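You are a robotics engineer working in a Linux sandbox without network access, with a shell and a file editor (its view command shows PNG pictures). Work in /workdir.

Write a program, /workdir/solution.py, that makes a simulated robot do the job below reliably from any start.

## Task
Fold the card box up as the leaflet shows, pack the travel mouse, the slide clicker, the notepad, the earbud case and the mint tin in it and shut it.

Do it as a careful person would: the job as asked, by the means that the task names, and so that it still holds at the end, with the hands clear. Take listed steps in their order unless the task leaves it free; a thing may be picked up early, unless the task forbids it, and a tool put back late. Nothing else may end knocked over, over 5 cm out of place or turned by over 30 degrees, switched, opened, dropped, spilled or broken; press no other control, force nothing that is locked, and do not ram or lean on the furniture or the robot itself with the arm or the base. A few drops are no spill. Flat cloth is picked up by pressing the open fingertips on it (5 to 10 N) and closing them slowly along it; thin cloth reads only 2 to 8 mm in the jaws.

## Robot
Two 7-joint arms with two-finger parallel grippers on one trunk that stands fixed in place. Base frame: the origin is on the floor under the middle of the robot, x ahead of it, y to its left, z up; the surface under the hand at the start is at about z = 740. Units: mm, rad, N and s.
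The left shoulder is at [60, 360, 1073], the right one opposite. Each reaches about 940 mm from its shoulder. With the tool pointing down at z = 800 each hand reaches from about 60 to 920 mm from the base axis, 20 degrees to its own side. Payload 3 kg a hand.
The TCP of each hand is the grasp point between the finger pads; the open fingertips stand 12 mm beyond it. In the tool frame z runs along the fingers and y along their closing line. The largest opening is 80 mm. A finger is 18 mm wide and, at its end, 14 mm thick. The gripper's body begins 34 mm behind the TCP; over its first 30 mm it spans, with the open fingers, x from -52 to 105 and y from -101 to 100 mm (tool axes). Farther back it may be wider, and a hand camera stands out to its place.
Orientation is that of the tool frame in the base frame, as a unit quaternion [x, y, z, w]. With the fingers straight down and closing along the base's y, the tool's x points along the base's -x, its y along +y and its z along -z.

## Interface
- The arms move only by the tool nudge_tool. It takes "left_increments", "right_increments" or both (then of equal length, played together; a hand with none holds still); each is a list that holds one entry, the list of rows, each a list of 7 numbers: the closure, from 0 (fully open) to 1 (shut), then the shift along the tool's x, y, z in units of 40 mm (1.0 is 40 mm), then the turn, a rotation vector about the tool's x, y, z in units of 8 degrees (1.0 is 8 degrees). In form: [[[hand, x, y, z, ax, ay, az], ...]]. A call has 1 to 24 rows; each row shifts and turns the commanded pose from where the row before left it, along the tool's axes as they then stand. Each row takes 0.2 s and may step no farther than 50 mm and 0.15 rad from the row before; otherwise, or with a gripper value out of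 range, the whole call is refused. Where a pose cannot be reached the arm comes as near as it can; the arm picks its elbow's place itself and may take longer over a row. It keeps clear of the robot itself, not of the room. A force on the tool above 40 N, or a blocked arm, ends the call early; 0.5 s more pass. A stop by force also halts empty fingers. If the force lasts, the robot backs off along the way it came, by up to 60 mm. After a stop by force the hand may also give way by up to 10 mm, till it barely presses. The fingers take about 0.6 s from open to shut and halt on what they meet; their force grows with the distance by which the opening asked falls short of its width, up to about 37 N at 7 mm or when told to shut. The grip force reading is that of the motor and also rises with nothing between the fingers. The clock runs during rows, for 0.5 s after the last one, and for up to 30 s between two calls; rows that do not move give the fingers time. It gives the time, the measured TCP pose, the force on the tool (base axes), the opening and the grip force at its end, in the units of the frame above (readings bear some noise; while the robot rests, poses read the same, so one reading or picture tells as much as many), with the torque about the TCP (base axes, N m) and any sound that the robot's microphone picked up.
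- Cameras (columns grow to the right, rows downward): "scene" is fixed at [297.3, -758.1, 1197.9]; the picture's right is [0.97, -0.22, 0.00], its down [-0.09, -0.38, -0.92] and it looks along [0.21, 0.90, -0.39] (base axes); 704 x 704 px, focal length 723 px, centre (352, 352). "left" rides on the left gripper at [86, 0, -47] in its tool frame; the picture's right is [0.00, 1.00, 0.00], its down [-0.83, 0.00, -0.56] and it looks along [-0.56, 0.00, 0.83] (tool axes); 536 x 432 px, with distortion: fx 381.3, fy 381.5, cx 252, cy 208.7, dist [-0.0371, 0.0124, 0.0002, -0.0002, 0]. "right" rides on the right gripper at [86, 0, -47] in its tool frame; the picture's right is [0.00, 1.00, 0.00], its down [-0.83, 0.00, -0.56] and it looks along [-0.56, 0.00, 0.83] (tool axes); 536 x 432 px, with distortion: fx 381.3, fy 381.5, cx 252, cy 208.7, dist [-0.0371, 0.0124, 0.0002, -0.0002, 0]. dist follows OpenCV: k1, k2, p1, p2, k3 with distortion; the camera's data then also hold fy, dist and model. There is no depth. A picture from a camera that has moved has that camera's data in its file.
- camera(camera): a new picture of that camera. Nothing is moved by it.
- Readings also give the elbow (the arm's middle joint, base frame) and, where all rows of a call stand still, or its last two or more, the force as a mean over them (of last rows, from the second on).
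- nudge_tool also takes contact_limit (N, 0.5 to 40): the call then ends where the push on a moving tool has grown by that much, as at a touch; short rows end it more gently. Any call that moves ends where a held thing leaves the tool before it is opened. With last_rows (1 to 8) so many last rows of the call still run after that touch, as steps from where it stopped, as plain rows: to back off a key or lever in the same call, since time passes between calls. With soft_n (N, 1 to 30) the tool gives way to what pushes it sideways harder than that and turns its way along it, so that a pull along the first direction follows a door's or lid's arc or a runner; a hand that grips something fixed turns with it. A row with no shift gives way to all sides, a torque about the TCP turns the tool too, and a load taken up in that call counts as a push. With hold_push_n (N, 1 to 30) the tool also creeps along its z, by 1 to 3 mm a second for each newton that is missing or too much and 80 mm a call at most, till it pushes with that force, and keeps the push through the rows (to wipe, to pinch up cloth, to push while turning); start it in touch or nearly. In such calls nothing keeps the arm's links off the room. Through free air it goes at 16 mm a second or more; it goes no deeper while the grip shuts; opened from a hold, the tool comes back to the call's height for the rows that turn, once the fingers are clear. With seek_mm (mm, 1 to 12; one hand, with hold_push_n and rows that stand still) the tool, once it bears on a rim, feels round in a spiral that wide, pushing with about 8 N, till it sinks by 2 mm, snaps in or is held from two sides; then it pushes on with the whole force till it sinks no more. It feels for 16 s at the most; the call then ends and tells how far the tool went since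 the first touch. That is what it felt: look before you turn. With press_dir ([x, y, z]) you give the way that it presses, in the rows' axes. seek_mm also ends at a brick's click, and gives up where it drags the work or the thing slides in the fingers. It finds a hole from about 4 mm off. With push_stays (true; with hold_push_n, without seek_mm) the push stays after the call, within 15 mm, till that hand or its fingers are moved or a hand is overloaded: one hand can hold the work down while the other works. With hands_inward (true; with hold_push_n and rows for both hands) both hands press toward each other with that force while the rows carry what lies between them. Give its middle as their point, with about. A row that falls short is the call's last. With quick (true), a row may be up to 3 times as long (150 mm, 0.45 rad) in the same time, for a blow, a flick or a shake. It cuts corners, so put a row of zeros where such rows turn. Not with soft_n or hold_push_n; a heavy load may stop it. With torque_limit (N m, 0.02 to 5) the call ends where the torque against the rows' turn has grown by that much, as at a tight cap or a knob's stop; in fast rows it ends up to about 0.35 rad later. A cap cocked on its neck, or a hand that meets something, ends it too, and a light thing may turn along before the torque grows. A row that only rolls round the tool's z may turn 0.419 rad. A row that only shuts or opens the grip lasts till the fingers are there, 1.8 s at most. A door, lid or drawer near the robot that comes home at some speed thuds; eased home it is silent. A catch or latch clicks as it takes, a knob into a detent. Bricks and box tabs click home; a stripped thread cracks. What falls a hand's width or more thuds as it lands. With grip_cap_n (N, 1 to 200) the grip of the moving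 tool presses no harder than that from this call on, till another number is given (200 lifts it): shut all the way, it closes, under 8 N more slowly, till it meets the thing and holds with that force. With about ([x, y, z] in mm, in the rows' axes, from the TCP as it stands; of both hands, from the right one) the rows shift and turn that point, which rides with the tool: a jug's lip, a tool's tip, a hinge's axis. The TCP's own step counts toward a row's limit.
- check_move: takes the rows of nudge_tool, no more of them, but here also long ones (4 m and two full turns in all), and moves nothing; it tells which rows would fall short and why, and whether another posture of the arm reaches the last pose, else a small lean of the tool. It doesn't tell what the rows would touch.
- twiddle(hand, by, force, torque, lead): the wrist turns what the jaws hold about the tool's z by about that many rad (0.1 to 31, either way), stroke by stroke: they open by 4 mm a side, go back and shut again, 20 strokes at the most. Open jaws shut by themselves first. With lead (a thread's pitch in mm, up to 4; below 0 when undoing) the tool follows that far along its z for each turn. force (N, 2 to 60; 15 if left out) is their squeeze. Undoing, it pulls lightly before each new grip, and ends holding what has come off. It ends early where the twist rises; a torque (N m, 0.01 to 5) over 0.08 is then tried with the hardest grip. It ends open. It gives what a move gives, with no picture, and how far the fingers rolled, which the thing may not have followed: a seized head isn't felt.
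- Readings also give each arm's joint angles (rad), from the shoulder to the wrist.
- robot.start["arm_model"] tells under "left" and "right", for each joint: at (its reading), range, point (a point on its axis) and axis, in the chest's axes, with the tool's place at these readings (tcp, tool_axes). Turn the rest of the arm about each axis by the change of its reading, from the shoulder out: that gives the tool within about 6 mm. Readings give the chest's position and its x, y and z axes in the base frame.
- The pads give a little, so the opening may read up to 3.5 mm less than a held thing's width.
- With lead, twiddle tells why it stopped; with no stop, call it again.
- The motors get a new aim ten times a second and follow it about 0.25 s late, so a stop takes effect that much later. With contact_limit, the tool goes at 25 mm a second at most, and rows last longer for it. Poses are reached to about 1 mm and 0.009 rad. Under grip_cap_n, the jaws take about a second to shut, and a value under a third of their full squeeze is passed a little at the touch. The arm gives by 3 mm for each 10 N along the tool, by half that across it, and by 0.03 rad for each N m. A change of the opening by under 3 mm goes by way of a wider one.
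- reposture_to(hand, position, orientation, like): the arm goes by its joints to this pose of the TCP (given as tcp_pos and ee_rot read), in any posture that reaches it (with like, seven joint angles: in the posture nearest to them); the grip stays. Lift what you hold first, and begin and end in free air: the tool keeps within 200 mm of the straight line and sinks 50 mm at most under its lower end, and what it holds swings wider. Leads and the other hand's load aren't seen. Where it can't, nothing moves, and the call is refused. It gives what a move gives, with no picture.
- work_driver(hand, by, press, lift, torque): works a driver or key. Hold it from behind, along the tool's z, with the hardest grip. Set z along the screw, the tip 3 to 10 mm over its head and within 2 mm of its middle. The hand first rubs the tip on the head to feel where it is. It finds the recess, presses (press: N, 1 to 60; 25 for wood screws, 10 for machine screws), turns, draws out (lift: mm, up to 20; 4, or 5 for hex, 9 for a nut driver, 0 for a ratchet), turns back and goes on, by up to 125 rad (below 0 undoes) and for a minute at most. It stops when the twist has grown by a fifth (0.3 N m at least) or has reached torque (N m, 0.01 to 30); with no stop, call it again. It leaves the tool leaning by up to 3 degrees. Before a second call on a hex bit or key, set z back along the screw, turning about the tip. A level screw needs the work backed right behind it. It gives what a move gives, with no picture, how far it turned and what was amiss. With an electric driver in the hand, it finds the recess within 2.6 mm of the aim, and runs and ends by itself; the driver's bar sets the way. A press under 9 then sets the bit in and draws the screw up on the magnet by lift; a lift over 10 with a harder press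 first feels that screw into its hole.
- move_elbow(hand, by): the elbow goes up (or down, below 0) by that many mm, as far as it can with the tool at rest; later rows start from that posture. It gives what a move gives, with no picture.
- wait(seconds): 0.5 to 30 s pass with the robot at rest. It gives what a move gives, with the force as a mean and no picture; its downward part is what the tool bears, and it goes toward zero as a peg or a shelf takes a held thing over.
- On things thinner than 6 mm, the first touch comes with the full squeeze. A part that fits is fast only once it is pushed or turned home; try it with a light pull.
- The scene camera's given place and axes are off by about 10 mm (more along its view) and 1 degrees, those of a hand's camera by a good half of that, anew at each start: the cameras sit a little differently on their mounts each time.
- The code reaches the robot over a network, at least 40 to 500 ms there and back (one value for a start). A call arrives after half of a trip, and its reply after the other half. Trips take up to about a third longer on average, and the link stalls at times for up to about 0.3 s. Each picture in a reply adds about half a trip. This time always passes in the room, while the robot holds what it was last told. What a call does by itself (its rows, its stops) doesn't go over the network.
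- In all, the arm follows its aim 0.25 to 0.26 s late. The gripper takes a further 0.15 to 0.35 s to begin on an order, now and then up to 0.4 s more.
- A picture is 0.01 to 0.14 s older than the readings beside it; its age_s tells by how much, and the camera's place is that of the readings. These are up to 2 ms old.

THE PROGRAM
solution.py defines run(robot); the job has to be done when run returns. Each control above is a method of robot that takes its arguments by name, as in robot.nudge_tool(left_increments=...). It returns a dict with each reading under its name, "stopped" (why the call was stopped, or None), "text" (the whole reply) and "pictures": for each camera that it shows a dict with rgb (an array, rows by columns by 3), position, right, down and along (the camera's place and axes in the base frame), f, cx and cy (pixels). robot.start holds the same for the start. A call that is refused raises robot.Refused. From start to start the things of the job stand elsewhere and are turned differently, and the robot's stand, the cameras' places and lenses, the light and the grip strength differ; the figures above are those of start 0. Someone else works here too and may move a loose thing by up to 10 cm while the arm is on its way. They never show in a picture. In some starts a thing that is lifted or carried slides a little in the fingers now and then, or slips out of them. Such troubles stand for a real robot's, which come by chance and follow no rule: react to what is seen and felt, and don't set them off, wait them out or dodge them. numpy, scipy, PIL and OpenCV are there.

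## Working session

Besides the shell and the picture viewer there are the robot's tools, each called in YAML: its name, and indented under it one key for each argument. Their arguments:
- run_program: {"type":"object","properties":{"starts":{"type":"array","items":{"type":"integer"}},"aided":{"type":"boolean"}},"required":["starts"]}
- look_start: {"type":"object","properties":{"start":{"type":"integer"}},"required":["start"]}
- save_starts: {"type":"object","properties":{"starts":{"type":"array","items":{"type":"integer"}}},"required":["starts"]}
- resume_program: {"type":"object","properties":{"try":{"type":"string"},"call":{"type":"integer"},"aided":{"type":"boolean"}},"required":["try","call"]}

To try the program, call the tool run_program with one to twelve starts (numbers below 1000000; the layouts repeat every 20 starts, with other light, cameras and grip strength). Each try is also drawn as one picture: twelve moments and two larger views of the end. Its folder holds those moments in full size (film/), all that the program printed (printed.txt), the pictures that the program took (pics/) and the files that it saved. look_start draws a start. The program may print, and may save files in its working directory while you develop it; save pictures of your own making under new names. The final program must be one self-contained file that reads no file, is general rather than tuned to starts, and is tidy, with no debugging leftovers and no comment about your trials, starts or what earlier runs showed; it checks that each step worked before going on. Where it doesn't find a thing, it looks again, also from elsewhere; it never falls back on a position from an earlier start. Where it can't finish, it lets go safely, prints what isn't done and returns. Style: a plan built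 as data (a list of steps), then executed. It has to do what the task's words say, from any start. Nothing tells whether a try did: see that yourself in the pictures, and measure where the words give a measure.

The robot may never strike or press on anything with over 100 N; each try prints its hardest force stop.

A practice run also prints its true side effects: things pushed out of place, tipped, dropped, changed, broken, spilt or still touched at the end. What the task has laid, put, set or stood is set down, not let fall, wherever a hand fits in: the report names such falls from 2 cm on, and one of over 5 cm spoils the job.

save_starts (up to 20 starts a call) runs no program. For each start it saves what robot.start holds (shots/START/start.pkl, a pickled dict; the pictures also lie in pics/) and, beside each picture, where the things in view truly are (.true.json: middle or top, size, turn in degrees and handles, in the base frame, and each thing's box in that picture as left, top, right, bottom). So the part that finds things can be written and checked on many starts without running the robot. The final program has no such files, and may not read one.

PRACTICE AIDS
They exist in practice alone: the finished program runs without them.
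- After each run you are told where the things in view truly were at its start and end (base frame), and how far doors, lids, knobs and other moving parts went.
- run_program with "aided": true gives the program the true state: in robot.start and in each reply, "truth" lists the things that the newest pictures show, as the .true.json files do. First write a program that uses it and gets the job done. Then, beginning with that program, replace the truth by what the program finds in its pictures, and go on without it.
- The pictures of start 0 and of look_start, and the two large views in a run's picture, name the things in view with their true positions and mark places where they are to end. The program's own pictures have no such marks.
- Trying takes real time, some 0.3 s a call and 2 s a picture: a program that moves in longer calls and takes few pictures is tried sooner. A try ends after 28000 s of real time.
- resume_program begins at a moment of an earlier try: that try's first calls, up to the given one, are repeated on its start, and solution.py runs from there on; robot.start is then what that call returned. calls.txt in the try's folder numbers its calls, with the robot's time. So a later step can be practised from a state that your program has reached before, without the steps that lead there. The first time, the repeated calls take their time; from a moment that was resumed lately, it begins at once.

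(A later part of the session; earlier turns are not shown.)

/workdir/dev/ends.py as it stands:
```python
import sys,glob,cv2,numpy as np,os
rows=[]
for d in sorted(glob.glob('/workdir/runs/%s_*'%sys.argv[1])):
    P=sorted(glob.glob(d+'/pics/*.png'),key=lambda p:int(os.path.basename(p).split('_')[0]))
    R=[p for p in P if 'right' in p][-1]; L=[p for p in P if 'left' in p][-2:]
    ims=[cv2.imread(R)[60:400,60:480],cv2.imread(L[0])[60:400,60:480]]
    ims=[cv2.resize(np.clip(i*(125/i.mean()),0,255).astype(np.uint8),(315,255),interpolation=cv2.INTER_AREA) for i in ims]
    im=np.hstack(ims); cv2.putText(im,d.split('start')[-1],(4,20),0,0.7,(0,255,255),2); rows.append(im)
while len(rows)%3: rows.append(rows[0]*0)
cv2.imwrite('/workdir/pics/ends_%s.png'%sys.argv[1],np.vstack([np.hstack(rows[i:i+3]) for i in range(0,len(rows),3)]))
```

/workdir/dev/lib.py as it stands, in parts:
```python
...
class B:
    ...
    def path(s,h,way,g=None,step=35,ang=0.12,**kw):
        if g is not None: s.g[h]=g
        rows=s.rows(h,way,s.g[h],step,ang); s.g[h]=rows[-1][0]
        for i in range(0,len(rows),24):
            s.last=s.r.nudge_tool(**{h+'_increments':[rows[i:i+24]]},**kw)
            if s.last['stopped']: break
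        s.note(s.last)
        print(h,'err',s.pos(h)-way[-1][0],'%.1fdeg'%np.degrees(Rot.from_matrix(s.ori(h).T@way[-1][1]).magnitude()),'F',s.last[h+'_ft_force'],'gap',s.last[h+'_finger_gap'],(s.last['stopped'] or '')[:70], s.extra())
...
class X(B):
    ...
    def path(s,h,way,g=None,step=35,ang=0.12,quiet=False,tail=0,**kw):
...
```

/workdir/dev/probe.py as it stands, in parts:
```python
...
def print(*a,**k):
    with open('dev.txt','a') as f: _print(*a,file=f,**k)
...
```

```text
truly, at the start (base frame, mm): card box middle [408.0, 200.0, 741.0], turned 5.0 degrees; travel mouse middle [330.0, -77.0, 754.0], turned -62.0 degrees; card box inside top [407.0, 202.0, 743.0], turned 5.0 degrees; slide clicker middle [443.0, -216.0, 749.0], turned 157.0 degrees; notepad middle [320.0, -202.0, 750.0], turned -15.0 degrees; earbud case middle [676.0, -76.0, 751.0], turned 56.0 degrees; mint tin middle [521.0, -29.0, 749.0], turned 162.0 degrees; box leaflet middle [702.0, 210.0, 873.0], turned -81.0 degrees; black bag roll middle [450.0, -325.0, 822.0], turned -90.0 degrees; green bag roll middle [545.0, -325.0, 822.0], turned -90.0 degrees; blue bag roll middle [355.0, -325.0, 822.0], turned -90.0 degrees; card box right side middle [528.0, 210.0, 741.0], turned to 0.0 degrees (shut 90.0, open 0.0); card box right back ear middle [520.0, 315.0, 741.0], turned to 0.0 degrees (shut 90.0, open 0.0); card box right front ear middle [537.0, 102.0, 741.0], turned to -0.0 degrees (shut 90.0, open 0.0); rod middle [450.0, -414.0, 760.0], turned -90.0 degrees; card box right lid wing middle [501.0, 418.0, 741.0], turned to 0.0 degrees (shut 90.0, open 0.0)
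truly, at the end (base frame, mm): card box middle [398.0, 142.0, 741.0], turned -1.0 degrees; blue bag roll middle [355.0, -325.0, 822.0], turned -90.0 degrees; black bag roll middle [450.0, -325.0, 822.0], turned -90.0 degrees; green bag roll middle [545.0, -325.0, 822.0], turned -90.0 degrees; rod middle [450.0, -414.0, 760.0], turned -90.0 degrees; rod middle [450.0, -454.0, 760.0], turned -90.0 degrees; rod rest middle [450.0, -455.0, 751.0], turned 0.0 degrees; rod middle [450.0, -494.0, 760.0], turned -90.0 degrees; card box back wall middle [399.0, 225.0, 766.0], turned to 87.4 degrees (shut 90.0, open 0.0); card box left back ear middle [330.0, 221.0, 766.0], turned to 89.4 degrees (shut 90.0, open 0.0); card box wall top middle [398.0, 64.0, 791.0], turned to 88.6 degrees (shut 90.0, open 0.0); card box front wall middle [398.0, 60.0, 766.0], turned to 89.5 degrees (shut 90.0, open 0.0); card box inner wall middle [398.0, 67.0, 767.0], turned to 91.9 degrees (shut 90.0, open 0.0); card box lid flap middle [398.0, 72.0, 771.0], turned to 85.8 degrees (shut 90.0, open 0.0); card box lid middle [398.0, 149.0, 791.0], turned to 92.4 degrees (shut 90.0, open 0.0)
truly, parts that move: card box right side turns from 90 (shut) to 0 (open) degrees: 0 at the start, 0 to 147.5 on the way, 89.2 at the end; card box right back ear turns from 90 (shut) to 0 (open) degrees: 0 at the start, -26.7 to 147.5 on the way, 89.4 at the end; card box right front ear turns from 90 (shut) to 0 (open) degrees: -0 at the start, -26.4 to 149.7 on the way, 89.6 at the end; card box right lid wing turns from 90 (shut) to 0 (open) degrees: 0 at the start, 0 to 149.4 on the way, 87.7 at the end; card box back wall turns from 90 (shut) to 0 (open) degrees: -0 at the start, -1.8 to 90.6 on the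 way, 87.4 at the end; card box left side turns from 90 (shut) to 0 (open) degrees: 0 at the start, 0 to 148.1 on the way, 89 at the end; card box front wall turns from 90 (shut) to 0 (open) degrees: -0 at the start, -1.5 to 90.9 on the way, 89.5 at the end; card box left back ear turns from 90 (shut) to 0 (open) degrees: 0 at the start, -10.8 to 149.5 on the way, 89.4 at the end
raise the near side: the near side is not between the fingers
pack the earbud case: the earbud case has slipped from the jaws
The box is packed and shut.

start 161: the program ran to its end; ended at 1165 s after 591 calls; force stops 0; side effects: none; picture: runs/110_start161/film.png
truly, at the start (base frame, mm): card box middle [503.0, 71.0, 741.0], turned -2.0 degrees; travel mouse middle [437.0, -222.0, 754.0], turned 96.0 degrees; card box inside top [503.0, 72.0, 743.0], turned -2.0 degrees; slide clicker middle [481.0, -319.0, 749.0], turned -73.0 degrees; notepad middle [589.0, -280.0, 750.0], turned -7.0 degrees; earbud case middle [548.0, -168.0, 751.0], turned 71.0 degrees; mint tin middle [671.0, -349.0, 749.0], turned -72.0 degrees; black bag roll middle [500.0, -475.0, 822.0], turned -90.0 degrees; green bag roll middle [595.0, -475.0, 822.0], turned -90.0 degrees; blue bag roll middle [405.0, -475.0, 822.0], turned -90.0 degrees; box leaflet middle [785.0, -15.0, 873.0], turned -90.0 degrees; rod middle [500.0, -564.0, 760.0], turned -90.0 degrees; card box right side middle [624.0, 66.0, 741.0], turned to 0.0 degrees (shut 90.0, open 0.0); card box right back ear middle [628.0, 172.0, 741.0], turned to 0.0 degrees (shut 90.0, open 0.0); rod middle [500.0, -604.0, 760.0], turned -90.0 degrees; rod rest middle [500.0, -605.0, 751.0], turned 0.0 degrees
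truly, at the end (base frame, mm): card box middle [412.0, 5.0, 741.0], turned 0.0 degrees; blue bag roll middle [405.0, -475.0, 822.0], turned -90.0 degrees; black bag roll middle [500.0, -475.0, 822.0], turned -90.0 degrees; card box wall top middle [412.0, -73.0, 791.0], turned to 88.9 degrees (shut 90.0, open 0.0); card box front wall middle [412.0, -77.0, 766.0], turned to 89.5 degrees (shut 90.0, open 0.0); card box lid flap middle [412.0, -66.0, 770.0], turned to 85.7 degrees (shut 90.0, open 0.0); card box inner wall middle [412.0, -70.0, 767.0], turned to 91.6 degrees (shut 90.0, open 0.0); green bag roll middle [595.0, -475.0, 822.0], turned -90.0 degrees; card box lid middle [411.0, 12.0, 790.0], turned to 92.6 degrees (shut 90.0, open 0.0); card box left lid wing middle [321.0, 8.0, 772.0], turned to 94.6 degrees (shut 90.0, open 0.0); card box left side middle [315.0, 4.0, 766.0], turned to 89.2 degrees (shut 90.0, open 0.0); card box right side middle [508.0, 6.0, 766.0], turned to 89.2 degrees (shut 90.0, open 0.0); rod middle [500.0, -564.0, 760.0], turned -90.0 degrees; rod middle [500.0, -604.0, 760.0], turned -90.0 degrees; card box back wall middle [411.0, 88.0, 766.0], turned to 87.4 degrees (shut 90.0, open 0.0); rod rest middle [500.0, -605.0, 751.0], turned 0.0 degrees
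truly, parts that move: card box right side turns from 90 (shut) to 0 (open) degrees: 0 at the start, 0 to 146.7 on the way, 89.2 at the end; card box right back ear turns from 90 (shut) to 0 (open) degrees: 0 at the start, -24.3 to 148 on the way, 89.4 at the end; card box right front ear turns from 90 (shut) to 0 (open) degrees: -0 at the start, -24 to 149.3 on the way, 89.6 at the end; card box right lid wing turns from 90 (shut) to 0 (open) degrees: 0 at the start, 0 to 155.8 on the way, 91.1 at the end; card box back wall turns from 90 (shut) to 0 (open) degrees: -0 at the start, -2.6 to 90.5 on the way, 87.4 at the end; card box inner wall turns from 90 (shut) to 0 (open) degrees: -0 at the start, -0 to 123.7 on the way, 91.6 at the end; card box front wall turns from 90 (shut) to 0 (open) degrees: -0 at the start, -1.2 to 95 on the way, 89.5 at the end; card box lid turns from 90 (shut) to 0 (open) degrees: 0 at the start, -3.7 to 92.6 on the way, 92.6 at the end
set the near wing square: the near wing stands at only 86 degrees
The box is packed and shut.

start 162: the program ran to its end; ended at 1368 s after 737 calls; force stops 2, the hardest at 40 N; side effects: none; picture: runs/110_start162/film.png
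truly, at the start (base frame, mm): card box middle [589.0, 266.0, 741.0], turned -25.0 degrees; travel mouse middle [456.0, -20.0, 754.0], turned 1.0 degrees; card box inside top [590.0, 268.0, 743.0], turned -25.0 degrees; slide clicker middle [491.0, -183.0, 749.0], turned 109.0 degrees; notepad middle [629.0, -151.0, 750.0], turned -101.0 degrees; earbud case middle [726.0, -125.0, 751.0], turned -173.0 degrees; mint tin middle [665.0, -5.0, 749.0], turned 152.0 degrees; blue bag roll middle [505.0, -275.0, 822.0], turned -90.0 degrees; black bag roll middle [600.0, -275.0, 822.0], turned -90.0 degrees; card box front wall middle [544.0, 170.0, 741.0], turned to -0.0 degrees (shut 90.0, open 0.0); card box left front ear middle [434.0, 220.0, 741.0], turned to -0.0 degrees (shut 90.0, open 0.0); card box wall top middle [532.0, 144.0, 741.0], turned to -0.0 degrees (shut 90.0, open 0.0); card box inner wall middle [521.0, 120.0, 741.0], turned to -0.0 degrees (shut 90.0, open 0.0); card box left side middle [479.0, 317.0, 741.0], turned to 0.0 degrees (shut 90.0, open 0.0); green bag roll middle [695.0, -275.0, 822.0], turned -90.0 degrees; card box right front ear middle [653.0, 118.0, 741.0], turned to -0.0 degrees (shut 90.0, open 0.0)
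truly, at the end (base frame, mm): card box middle [511.0, 173.0, 741.0], turned 0.0 degrees; travel mouse middle [452.0, 158.0, 757.0], turned 0.0 degrees; card box inside top [511.0, 175.0, 743.0], turned 0.0 degrees; slide clicker middle [480.0, 230.0, 752.0], turned 89.0 degrees; notepad middle [566.0, 222.0, 753.0], turned -90.0 degrees; earbud case middle [617.0, -110.0, 751.0], turned 147.0 degrees; mint tin middle [583.0, -133.0, 761.0], turned 141.0 degrees; card box lid flap middle [512.0, 416.0, 885.0], turned to 48.5 degrees (shut 90.0, open 0.0); blue bag roll middle [505.0, -275.0, 822.0], turned -90.0 degrees; card box left lid wing middle [419.0, 346.0, 835.0], turned to 87.0 degrees (shut 90.0, open 0.0); card box lid middle [512.0, 354.0, 818.0], turned to -0.3 degrees (shut 90.0, open 0.0); black bag roll middle [600.0, -275.0, 822.0], turned -90.0 degrees; card box right lid wing middle [604.0, 345.0, 835.0], turned to 89.5 degrees (shut 90.0, open 0.0); rod middle [600.0, -364.0, 760.0], turned -90.0 degrees; rod middle [600.0, -404.0, 760.0], turned -90.0 degrees; green bag roll middle [695.0, -275.0, 822.0], turned -90.0 degrees
truly, parts that move: card box front wall turns from 90 (shut) to 0 (open) degrees: -0 at the start, -0.3 to 90.8 on the way, 89.5 at the end; card box left front ear turns from 90 (shut) to 0 (open) degrees: -0 at the start, -14.9 to 149.4 on the way, 89.6 at the end; card box wall top turns from 90 (shut) to 0 (open) degrees: -0 at the start, -0.1 to 88.4 on the way, 81.5 at the end; card box inner wall turns from 90 (shut) to 0 (open) degrees: -0 at the start, -0 to 123.7 on the way, 97.6 at the end; card box left side turns from 90 (shut) to 0 (open) degrees: 0 at the start, 0 to 143.2 on the way, 89 at the end; card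 box right front ear turns from 90 (shut) to 0 (open) degrees: -0 at the start, -22.6 to 150.1 on the way, 89.6 at the end; card box right side turns from 90 (shut) to 0 (open) degrees: 0 at the start, 0 to 146.2 on the way, 89.1 at the end; card box left back ear turns from 90 (shut) to 0 (open) degrees: 0 at the start, -1.8 to 148.3 on the way, 84.8 at the end
pack the slide clicker: the slide clicker has slipped from the jaws
pack the earbud case: the earbud case has slipped from the jaws
pack the earbud case: the earbud case is not in the jaws
pack the earbud case: the earbud case has slipped from the jaws
pack the earbud case: stopped in row 2 (right hand): the force on the tool passed its limit at 40 N (the readings are from after the stop); the commanded pose is now the measured one
pack the earbud case: the hand has met something on its way to the earbud case
pack the earbud case: the hand has met something on its way to the earbud case
pack the earbud case: the hand has met something on its way to the earbud case
Not done: pack the earbud case; pack the mint tin; shut the lid; press the lid and the front home
```

```bash
cd /workdir && python3 dev/ends.py 110; ls runs/110_start162/pics | grep png | tail -60 | tr '\n' ' '; cat src/e_pack.py | sed -n 14,155p
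```

```text
605_right.png 607_right.png 609_right.png 611_right.png 619_right.png 630_left.png 633_right.png 635_right.png 637_right.png 639_right.png 641_right.png 653_right.png 655_right.png 657_right.png 659_right.png 672_right.png 674_right.png 676_right.png 678_right.png 680_right.png 682_right.png 684_right.png 686_right.png 688_right.png 690_right.png 692_right.png 694_right.png 696_right.png 699_right.png 701_right.png 708_left.png 711_right.png 714_right.png 717_right.png 720_right.png 723_right.png 725_right.png 733_left.png 736_right.png 738_right.png 741_right.png 744_right.png 747_right.png 749_right.png 758_left.png 761_right.png 763_right.png 766_right.png 769_right.png 772_right.png 774_right.png 776_right.png 778_right.png 780_right.png 782_right.png 784_right.png 786_right.png 788_right.png 790_right.png 792_right.png 

def footprint(solid, scale=1.0):
    """Points round the thing, level with its top."""
    face = solid.faces(solid.frame.point(1e4 * UP))[0]
    return solid.frame.point(resample(face * (scale, scale, 0), 5)[0] + solid.extent[2] * UP)


def surroundings(job, name):
    """Points on all that the hand must keep clear of when it handles this thing."""
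    points = [footprint(solid, scale) for other, solid in job.things.items() if other != name for scale in (1, 0.6, 0.2)]
    points += [footprint(roll) - UP * depth for roll in job.rolls for depth in range(0, 151, 25)]
    points += [job.leaflet.point([LEAFLET * (u, v, u) for u in np.linspace(0, 1, 18)]) for v in np.linspace(-0.5, 0.5, 24)]
    for frame, face in zip(job.box.parts(job.box.state)[1:], job.box.faces(job.box.frame.point(25 * UP))[1:]):
        edge = frame.point(resample(face, 6)[0])
        points.append(np.c_[edge[:, :2], np.minimum(edge[:, 2], job.table + 44)])
    return np.concatenate(points)


def clearance(points, pose, blocks):
    """The least distance from the points to blocks at this pose; below 0 where they overlap."""
    local = Frame(pose.p, pose.R).local(points[np.linalg.norm(points[:, :2] - pose.p[:2], axis=1) < 140])
    beyond = np.abs(local[:, None] - blocks.mean(1)) - (blocks[:, 1] - blocks[:, 0]) / 2
    distances = np.linalg.norm(np.maximum(beyond, 0), axis=2) + np.minimum(beyond.max(2), 0)
    return min(distances.min(initial=np.inf), 2 * ROOM)


def hand_room(arm, points, pose):
    return clearance(points, pose, hand_blocks(pose.gap)) if abs(arm.twist(pose)) < 152 else -np.inf


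def thing_room(points, solid, frame):
    """The clearance round the thing if it lay at this frame."""
    x, y, _ = solid.extent / 2 - 0.15 * solid.radii
    return clearance(points, Pose(frame.origin, frame.axes), np.array([((-x, -y, -20), (x, y, 70))]))


def best_grasp(job, points, solid, frame):
    """How much clearance the best grasp on the thing at this frame has beyond the least that will do, and that grasp."""
    arm, (width, length, _), options = job.right, solid.extent, []
    spares, least = ((12, 6), -3) if job.is_in_box(frame.origin) else ((20, 10), 3)
    for heading, along, spare in product(range(90, 450, 90 if width == length else 180), (0, -0.1, 0.1), spares):
        axes = downward(heading)
        pose = frame.pose(axes[:, 0] * along * length + UP * GRIP_HEIGHT, axes, min(width + spare, OPEN))
        room = hand_room(arm, points, pose)
        options.append((min(room, ROOM) - 15 * abs(along) + spare / 10 - abs(arm.twist(pose)) / 200, room - least, pose))
    return best_of(options)[0][1:]


def best_drag(job, name):
    """Where to set the fingertips on a thing's top, and how to move them, to bring it to the freest place."""
    arm, solid, points = job.right, job.things[name], surroundings(job, name)
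    frame, moves, tops = solid.frame, [], []
    for distance, bearing in product((8, 25, 45, 65, 90, 120), range(0, 360, 20)):
        move = distance * vec(cosd(bearing), sind(bearing))
        path = [Frame(frame.origin + move * share, frame.axes) for share in (0.2, 0.4, 0.6, 0.8, 1)]
        passage = min(thing_room(points, solid, on_way) for on_way in path)
        if passage > min(thing_room(points, solid, frame), 0) - 2 and job.edge.local(path[-1].origin)[0] > 50:
            room = best_grasp(job, points, solid, path[-1])[0]
            moves.append((min(room, ROOM + 1) + min(passage, ROOM) - distance / 30, move))
    for (x, y), heading, lean in product(((0, 0), (0, -0.15), (0, 0.15), (0, -0.3), (0, 0.3), (-0.22, 0), (0.22, 0)),
                                         range(0, 360, 15), (DRAG_LEAN, -DRAG_LEAN, -22, 30)):
        top = frame.pose(solid.extent * (x, y, 1) + EDGE_TIP * UP, downward(heading) @ rot(EY, lean), 0)
        room, cost = hand_room(arm, points, top), 20 * np.hypot(x, y) + abs(lean) / 5 + abs(arm.twist(top)) / 100
        if room > 0:
            tops.append((min(room, ROOM) - cost, cost, top))
    options = []
    for (merit, move), (_, cost, top) in product(best_of(moves, 8), best_of(tops, 40)):
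        room = min(hand_room(arm, points, top._replace(p=top.p + move * share)) for share in (0, 0.3, 0.6, 1))
        if room > 0:
            options.append((merit + min(room, ROOM) - cost, top, move))
    if not options:
        raise Hitch(f'the hand cannot get at the {name}')
    return best_of(options)[0][1:]


def draw_clear(job, name):
    """Slide a thing that the jaws cannot get round to a freer place."""
    arm, solid = job.right, job.things[name]
    top, move = best_drag(job, name)
    arm.travel(top._replace(p=top.p + 15 * UP))
    if not arm.shift(-20 * UP, step=2, contact_limit=3):
        raise Hitch(f'the fingertips have not met the {name}')
    arm.press(6, 3)
    arm.shift(move, step=8, rest=1)
    arm.shift(50 * UP)
    solid.state[:2] += move[:2]


def see_thing(job, name, view):
    """Find the thing in this view, at or near the place where it was; tell whether it is there."""
    solid = job.things[name]
    before = solid.state.copy()
    for widely in (False, True):
        if widely and solid.spot(view, [before], 120, job.could_rest(name)) < 0.6:
            break
        solid.state[3:] = job.table + CARD * job.is_in_box(solid.frame.origin), 0, 0
        if solid.settle(view) > 0.5:
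            return True
        solid.state = before.copy()
    solid.state = before
    return False


def pick_up(job, name):
    """Hover over the thing, make sure of its place, grip it and lift it; returns the grasp in the thing's frame."""
    arm, solid = job.right, job.things[name]
    for _ in range(6):
        room, grasp = best_grasp(job, surroundings(job, name), solid, solid.frame)
        if room < 0:
            draw_clear(job, name)
            continue
        planned = solid.frame
        arm.travel(aloft(job, grasp)._replace(gap=grasp.gap))
        if not see_thing(job, name, job.view(arm)):
            raise Hitch(f'the {name} is not seen under the hand')
        if np.abs(planned.local(solid.frame.point(solid.points)) - solid.points).max() < 6:
            break
    else:
        raise Hitch(f'the {name} was not within the grasp')
    hold = planned.local_pose(grasp)
    grasp = solid.frame.pose(*hold[:2], grasp.gap)
    arm.go(grasp._replace(p=grasp.p + 35 * UP), rest=1)
    if arm.go(grasp, step=5, contact_limit=5) and arm.pos[2] > grasp.p[2] + 3:
        raise Hitch(f'the hand has met something on its way to the {name}')
    arm.grip(0, grip_cap_n=20)
    check_grip(job, name)
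    take(job, name, aloft(job, arm.aim), step=15)
    return hold


def check_grip(job, name):
    if not -7 < job.right.gap - job.things[name].extent[0] < 3:
        job.things[name].state[:2] = job.right.pos[:2]
        raise Hitch(f'the {name} is not in the jaws')


def take(job, name, *way, **options):
    """Move the hand that holds the thing, and stop if it slips out."""
    if job.right.go(*way, laden=True, **options) or job.right.gap < 12:
        job.things[name].state[:2] = job.right.pos[:2]
        raise Hitch(f'the {name} has slipped from the jaws')
```

View /workdir/pics/ends_110.png

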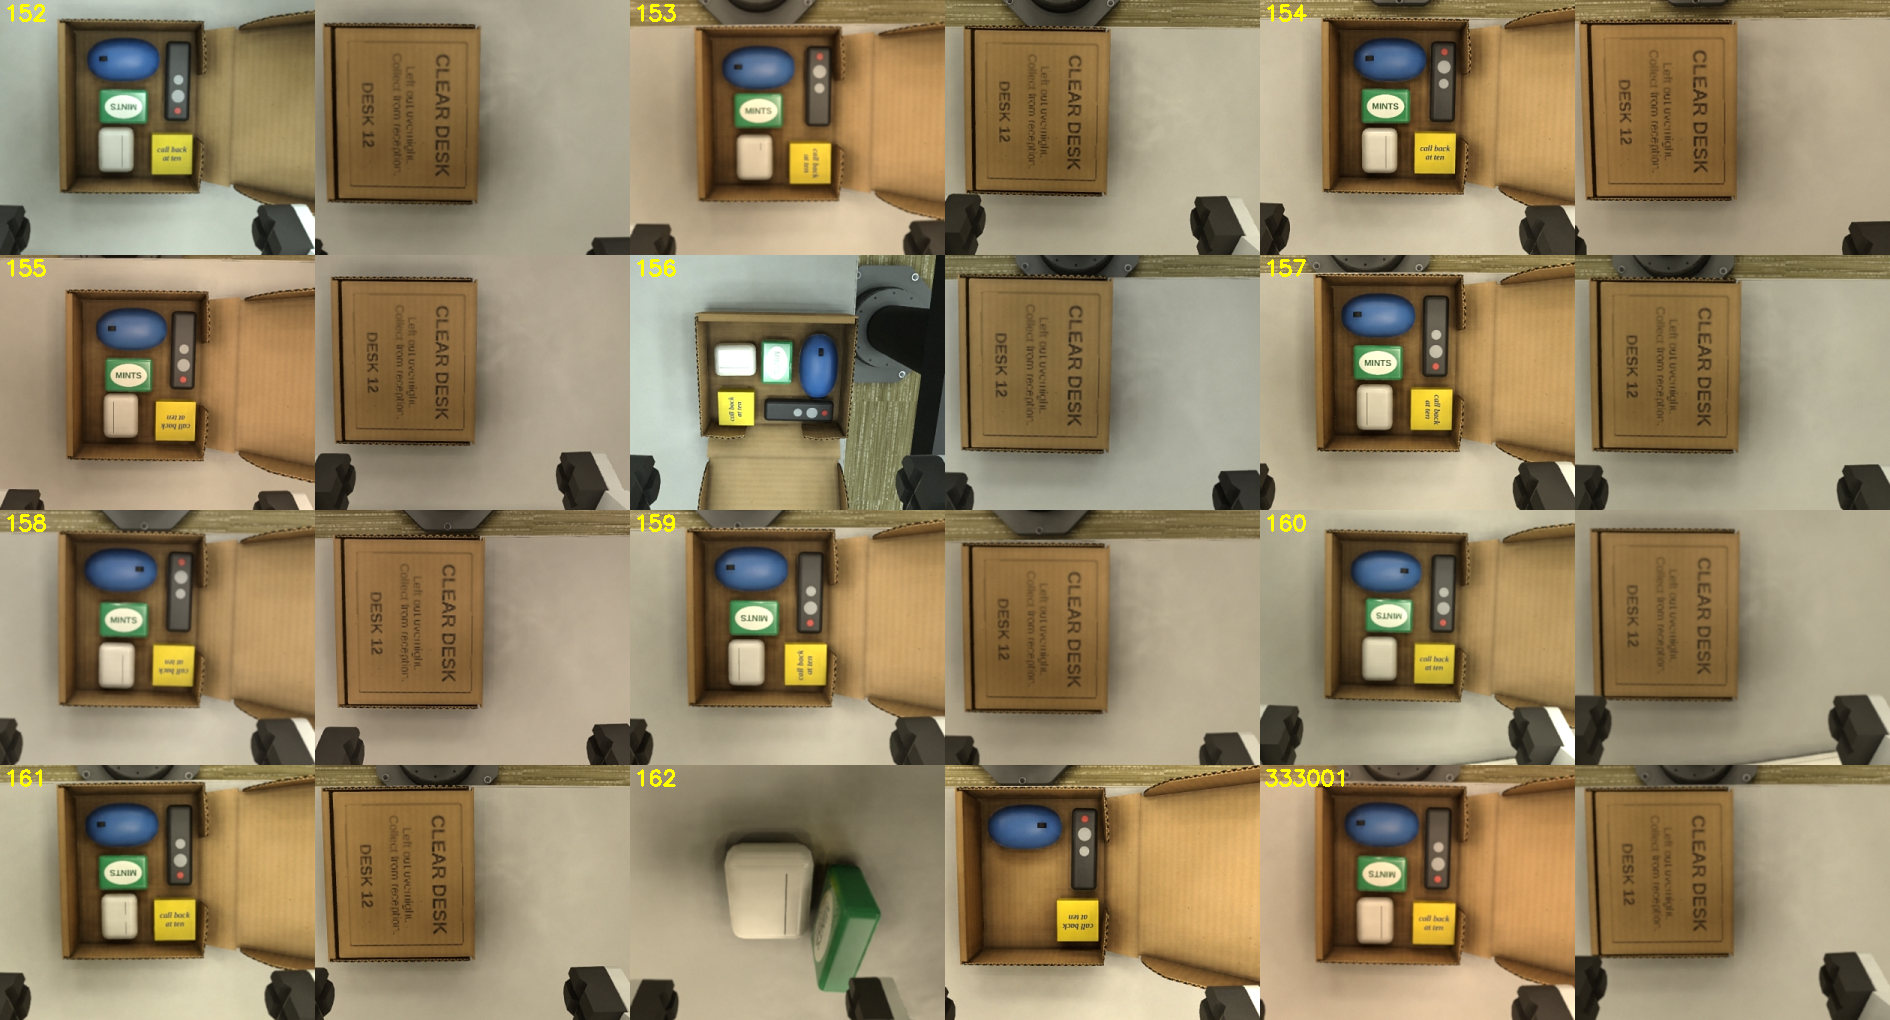

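View /workdir/runs/110_start162/film.png

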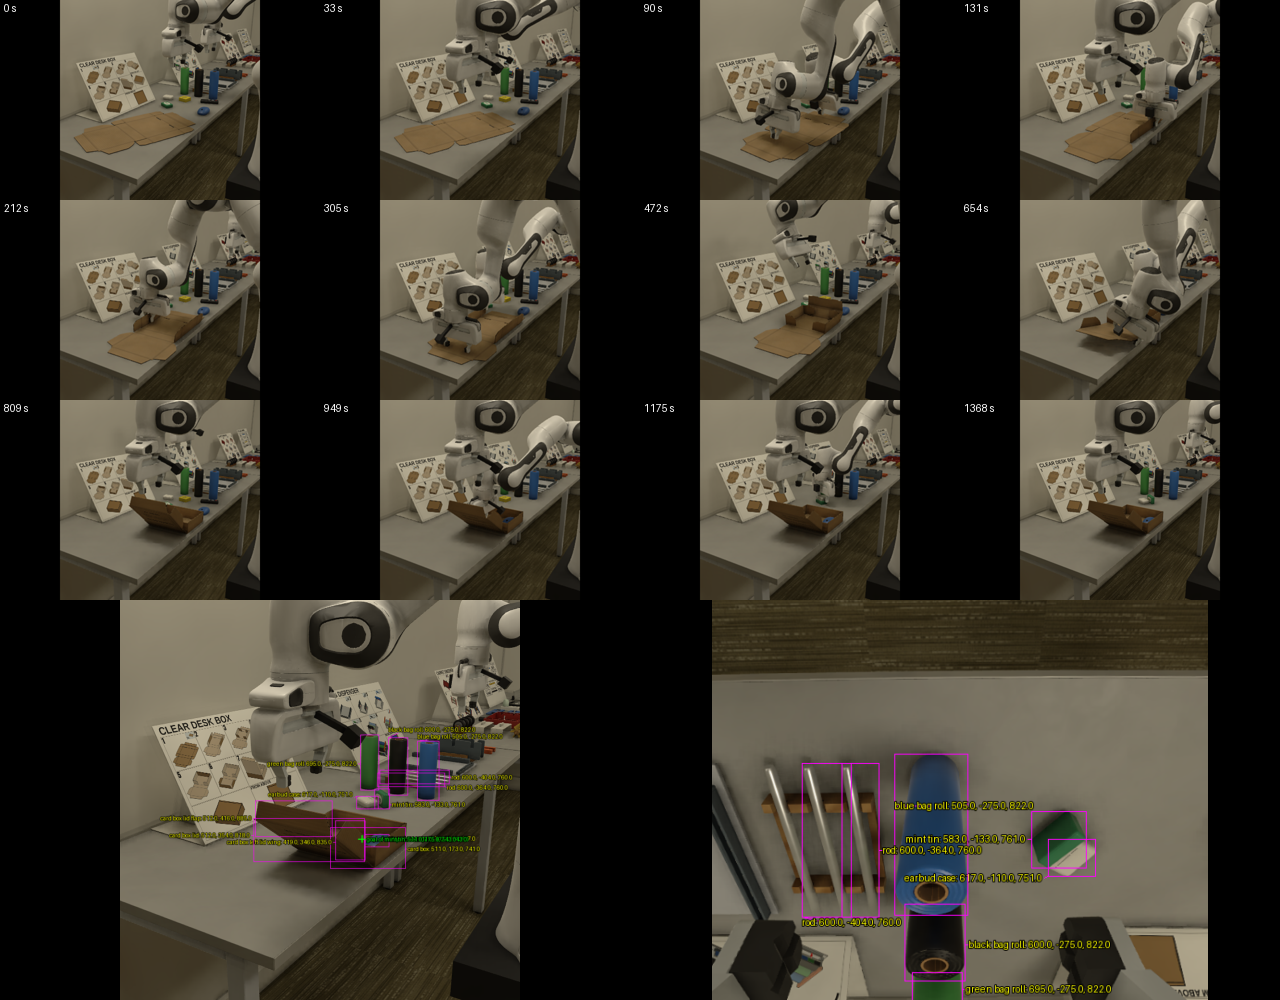

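```bash
cd /workdir && python3 - <<'E'
import cv2,glob,numpy as np,os
fs=sorted(glob.glob('runs/110_start162/pics/*_right.png'))
fs=[f for f in fs if 575<=int(os.path.basename(f)[:3])<=750]
print(len(fs))
fs=fs[-42:]
T=[]
for f in fs:
    im=cv2.resize(cv2.imread(f),(268,216)); cv2.putText(im,os.path.basename(f)[:3],(4,20),0,0.7,(0,255,255),2); T.append(im)
while len(T)%7: T.append(np.zeros_like(T[0]))
cv2.imwrite('pics/m162.png',np.vstack([np.hstack(T[i:i+7]) for i in range(0,len(T),7)]))
E
cmp solution.py dev/final_110.py && echo same; grep -n "open(\|import " solution.py
```

```text
48
same
6:import re
7:from collections import namedtuple
8:from contextlib import contextmanager, suppress
9:from itertools import product
11:import cv2
12:import numpy as np
13:from scipy.spatial.transform import Rotation
```

View /workdir/pics/m162.png

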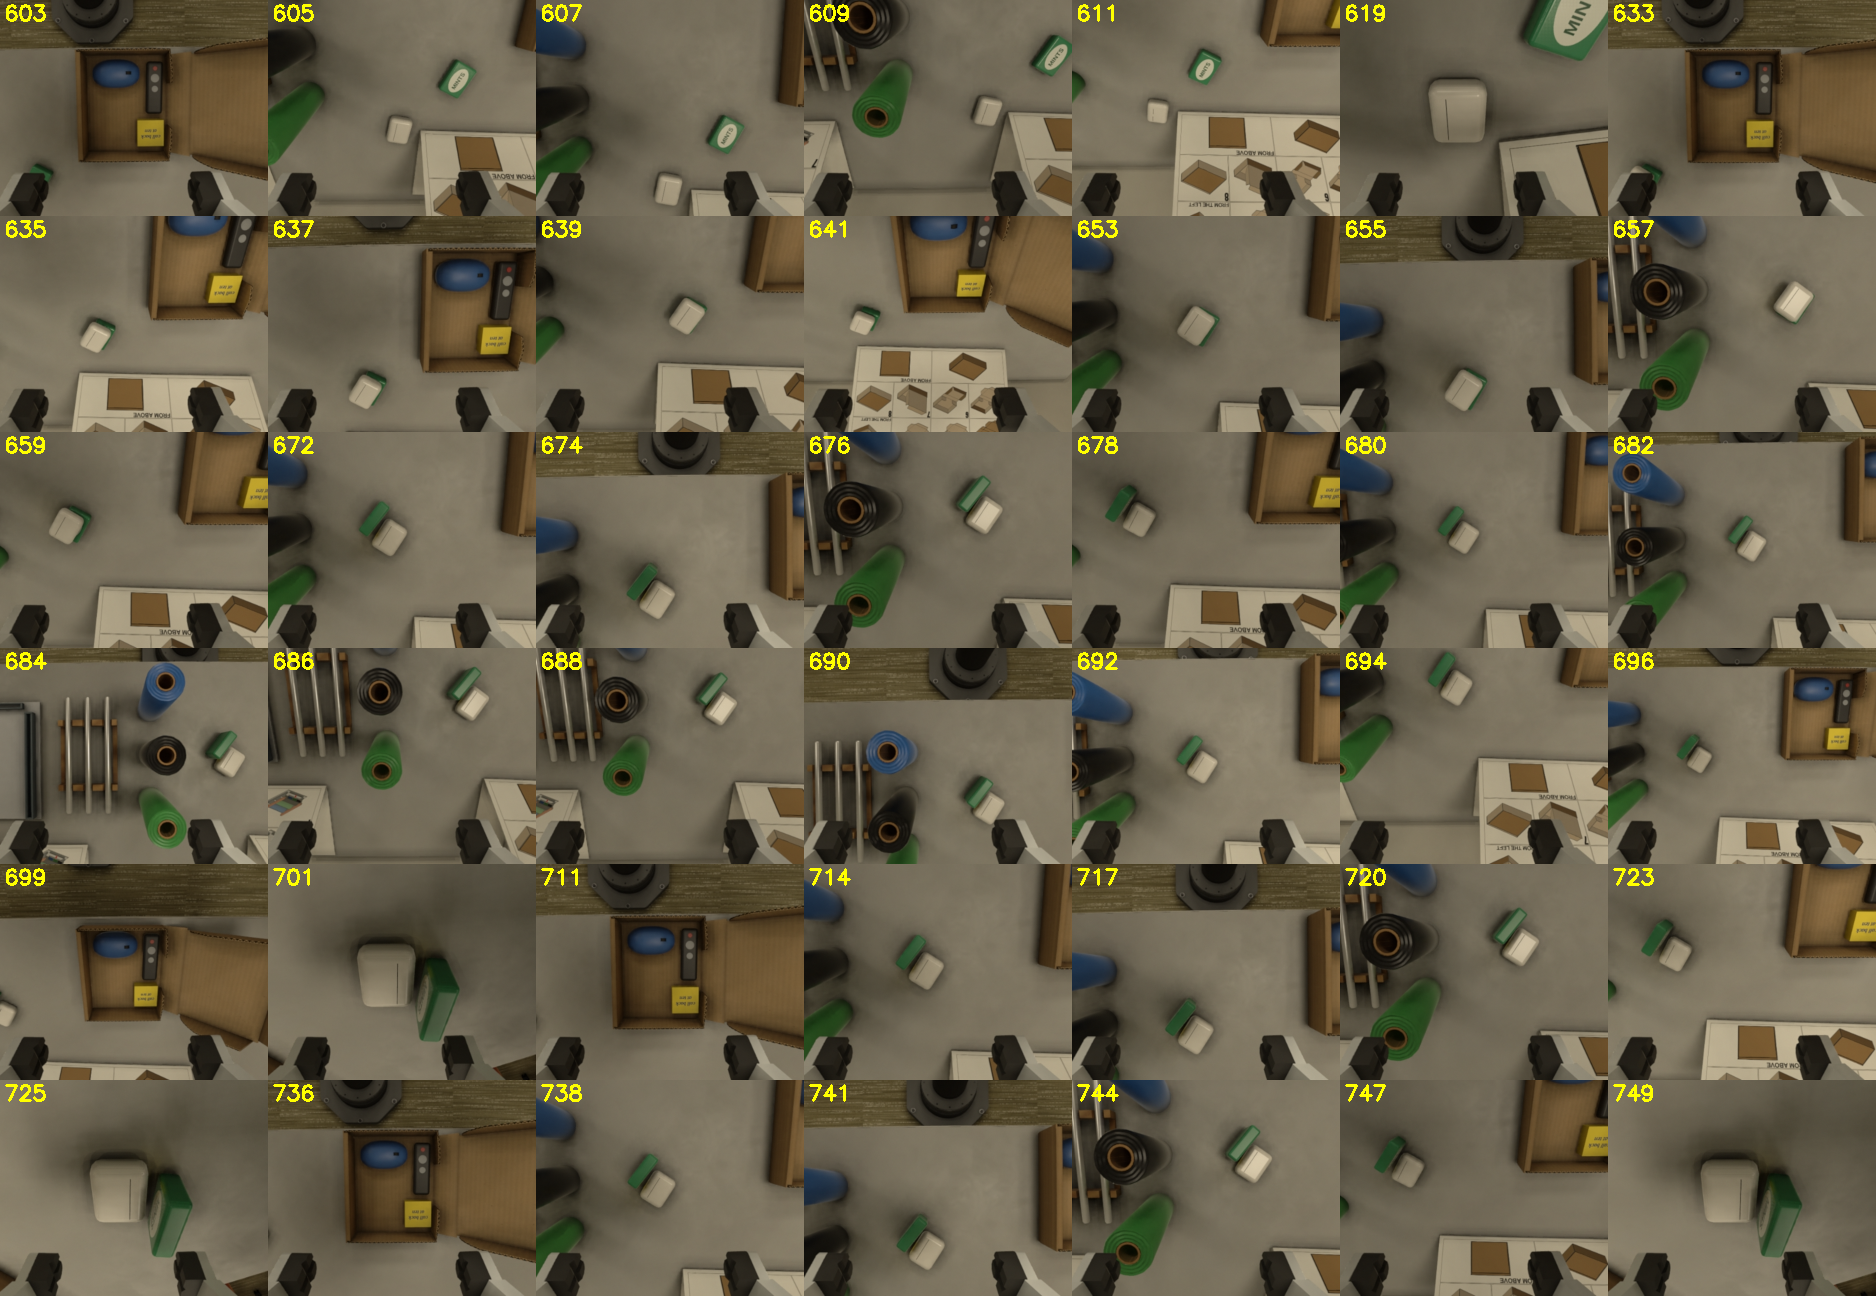

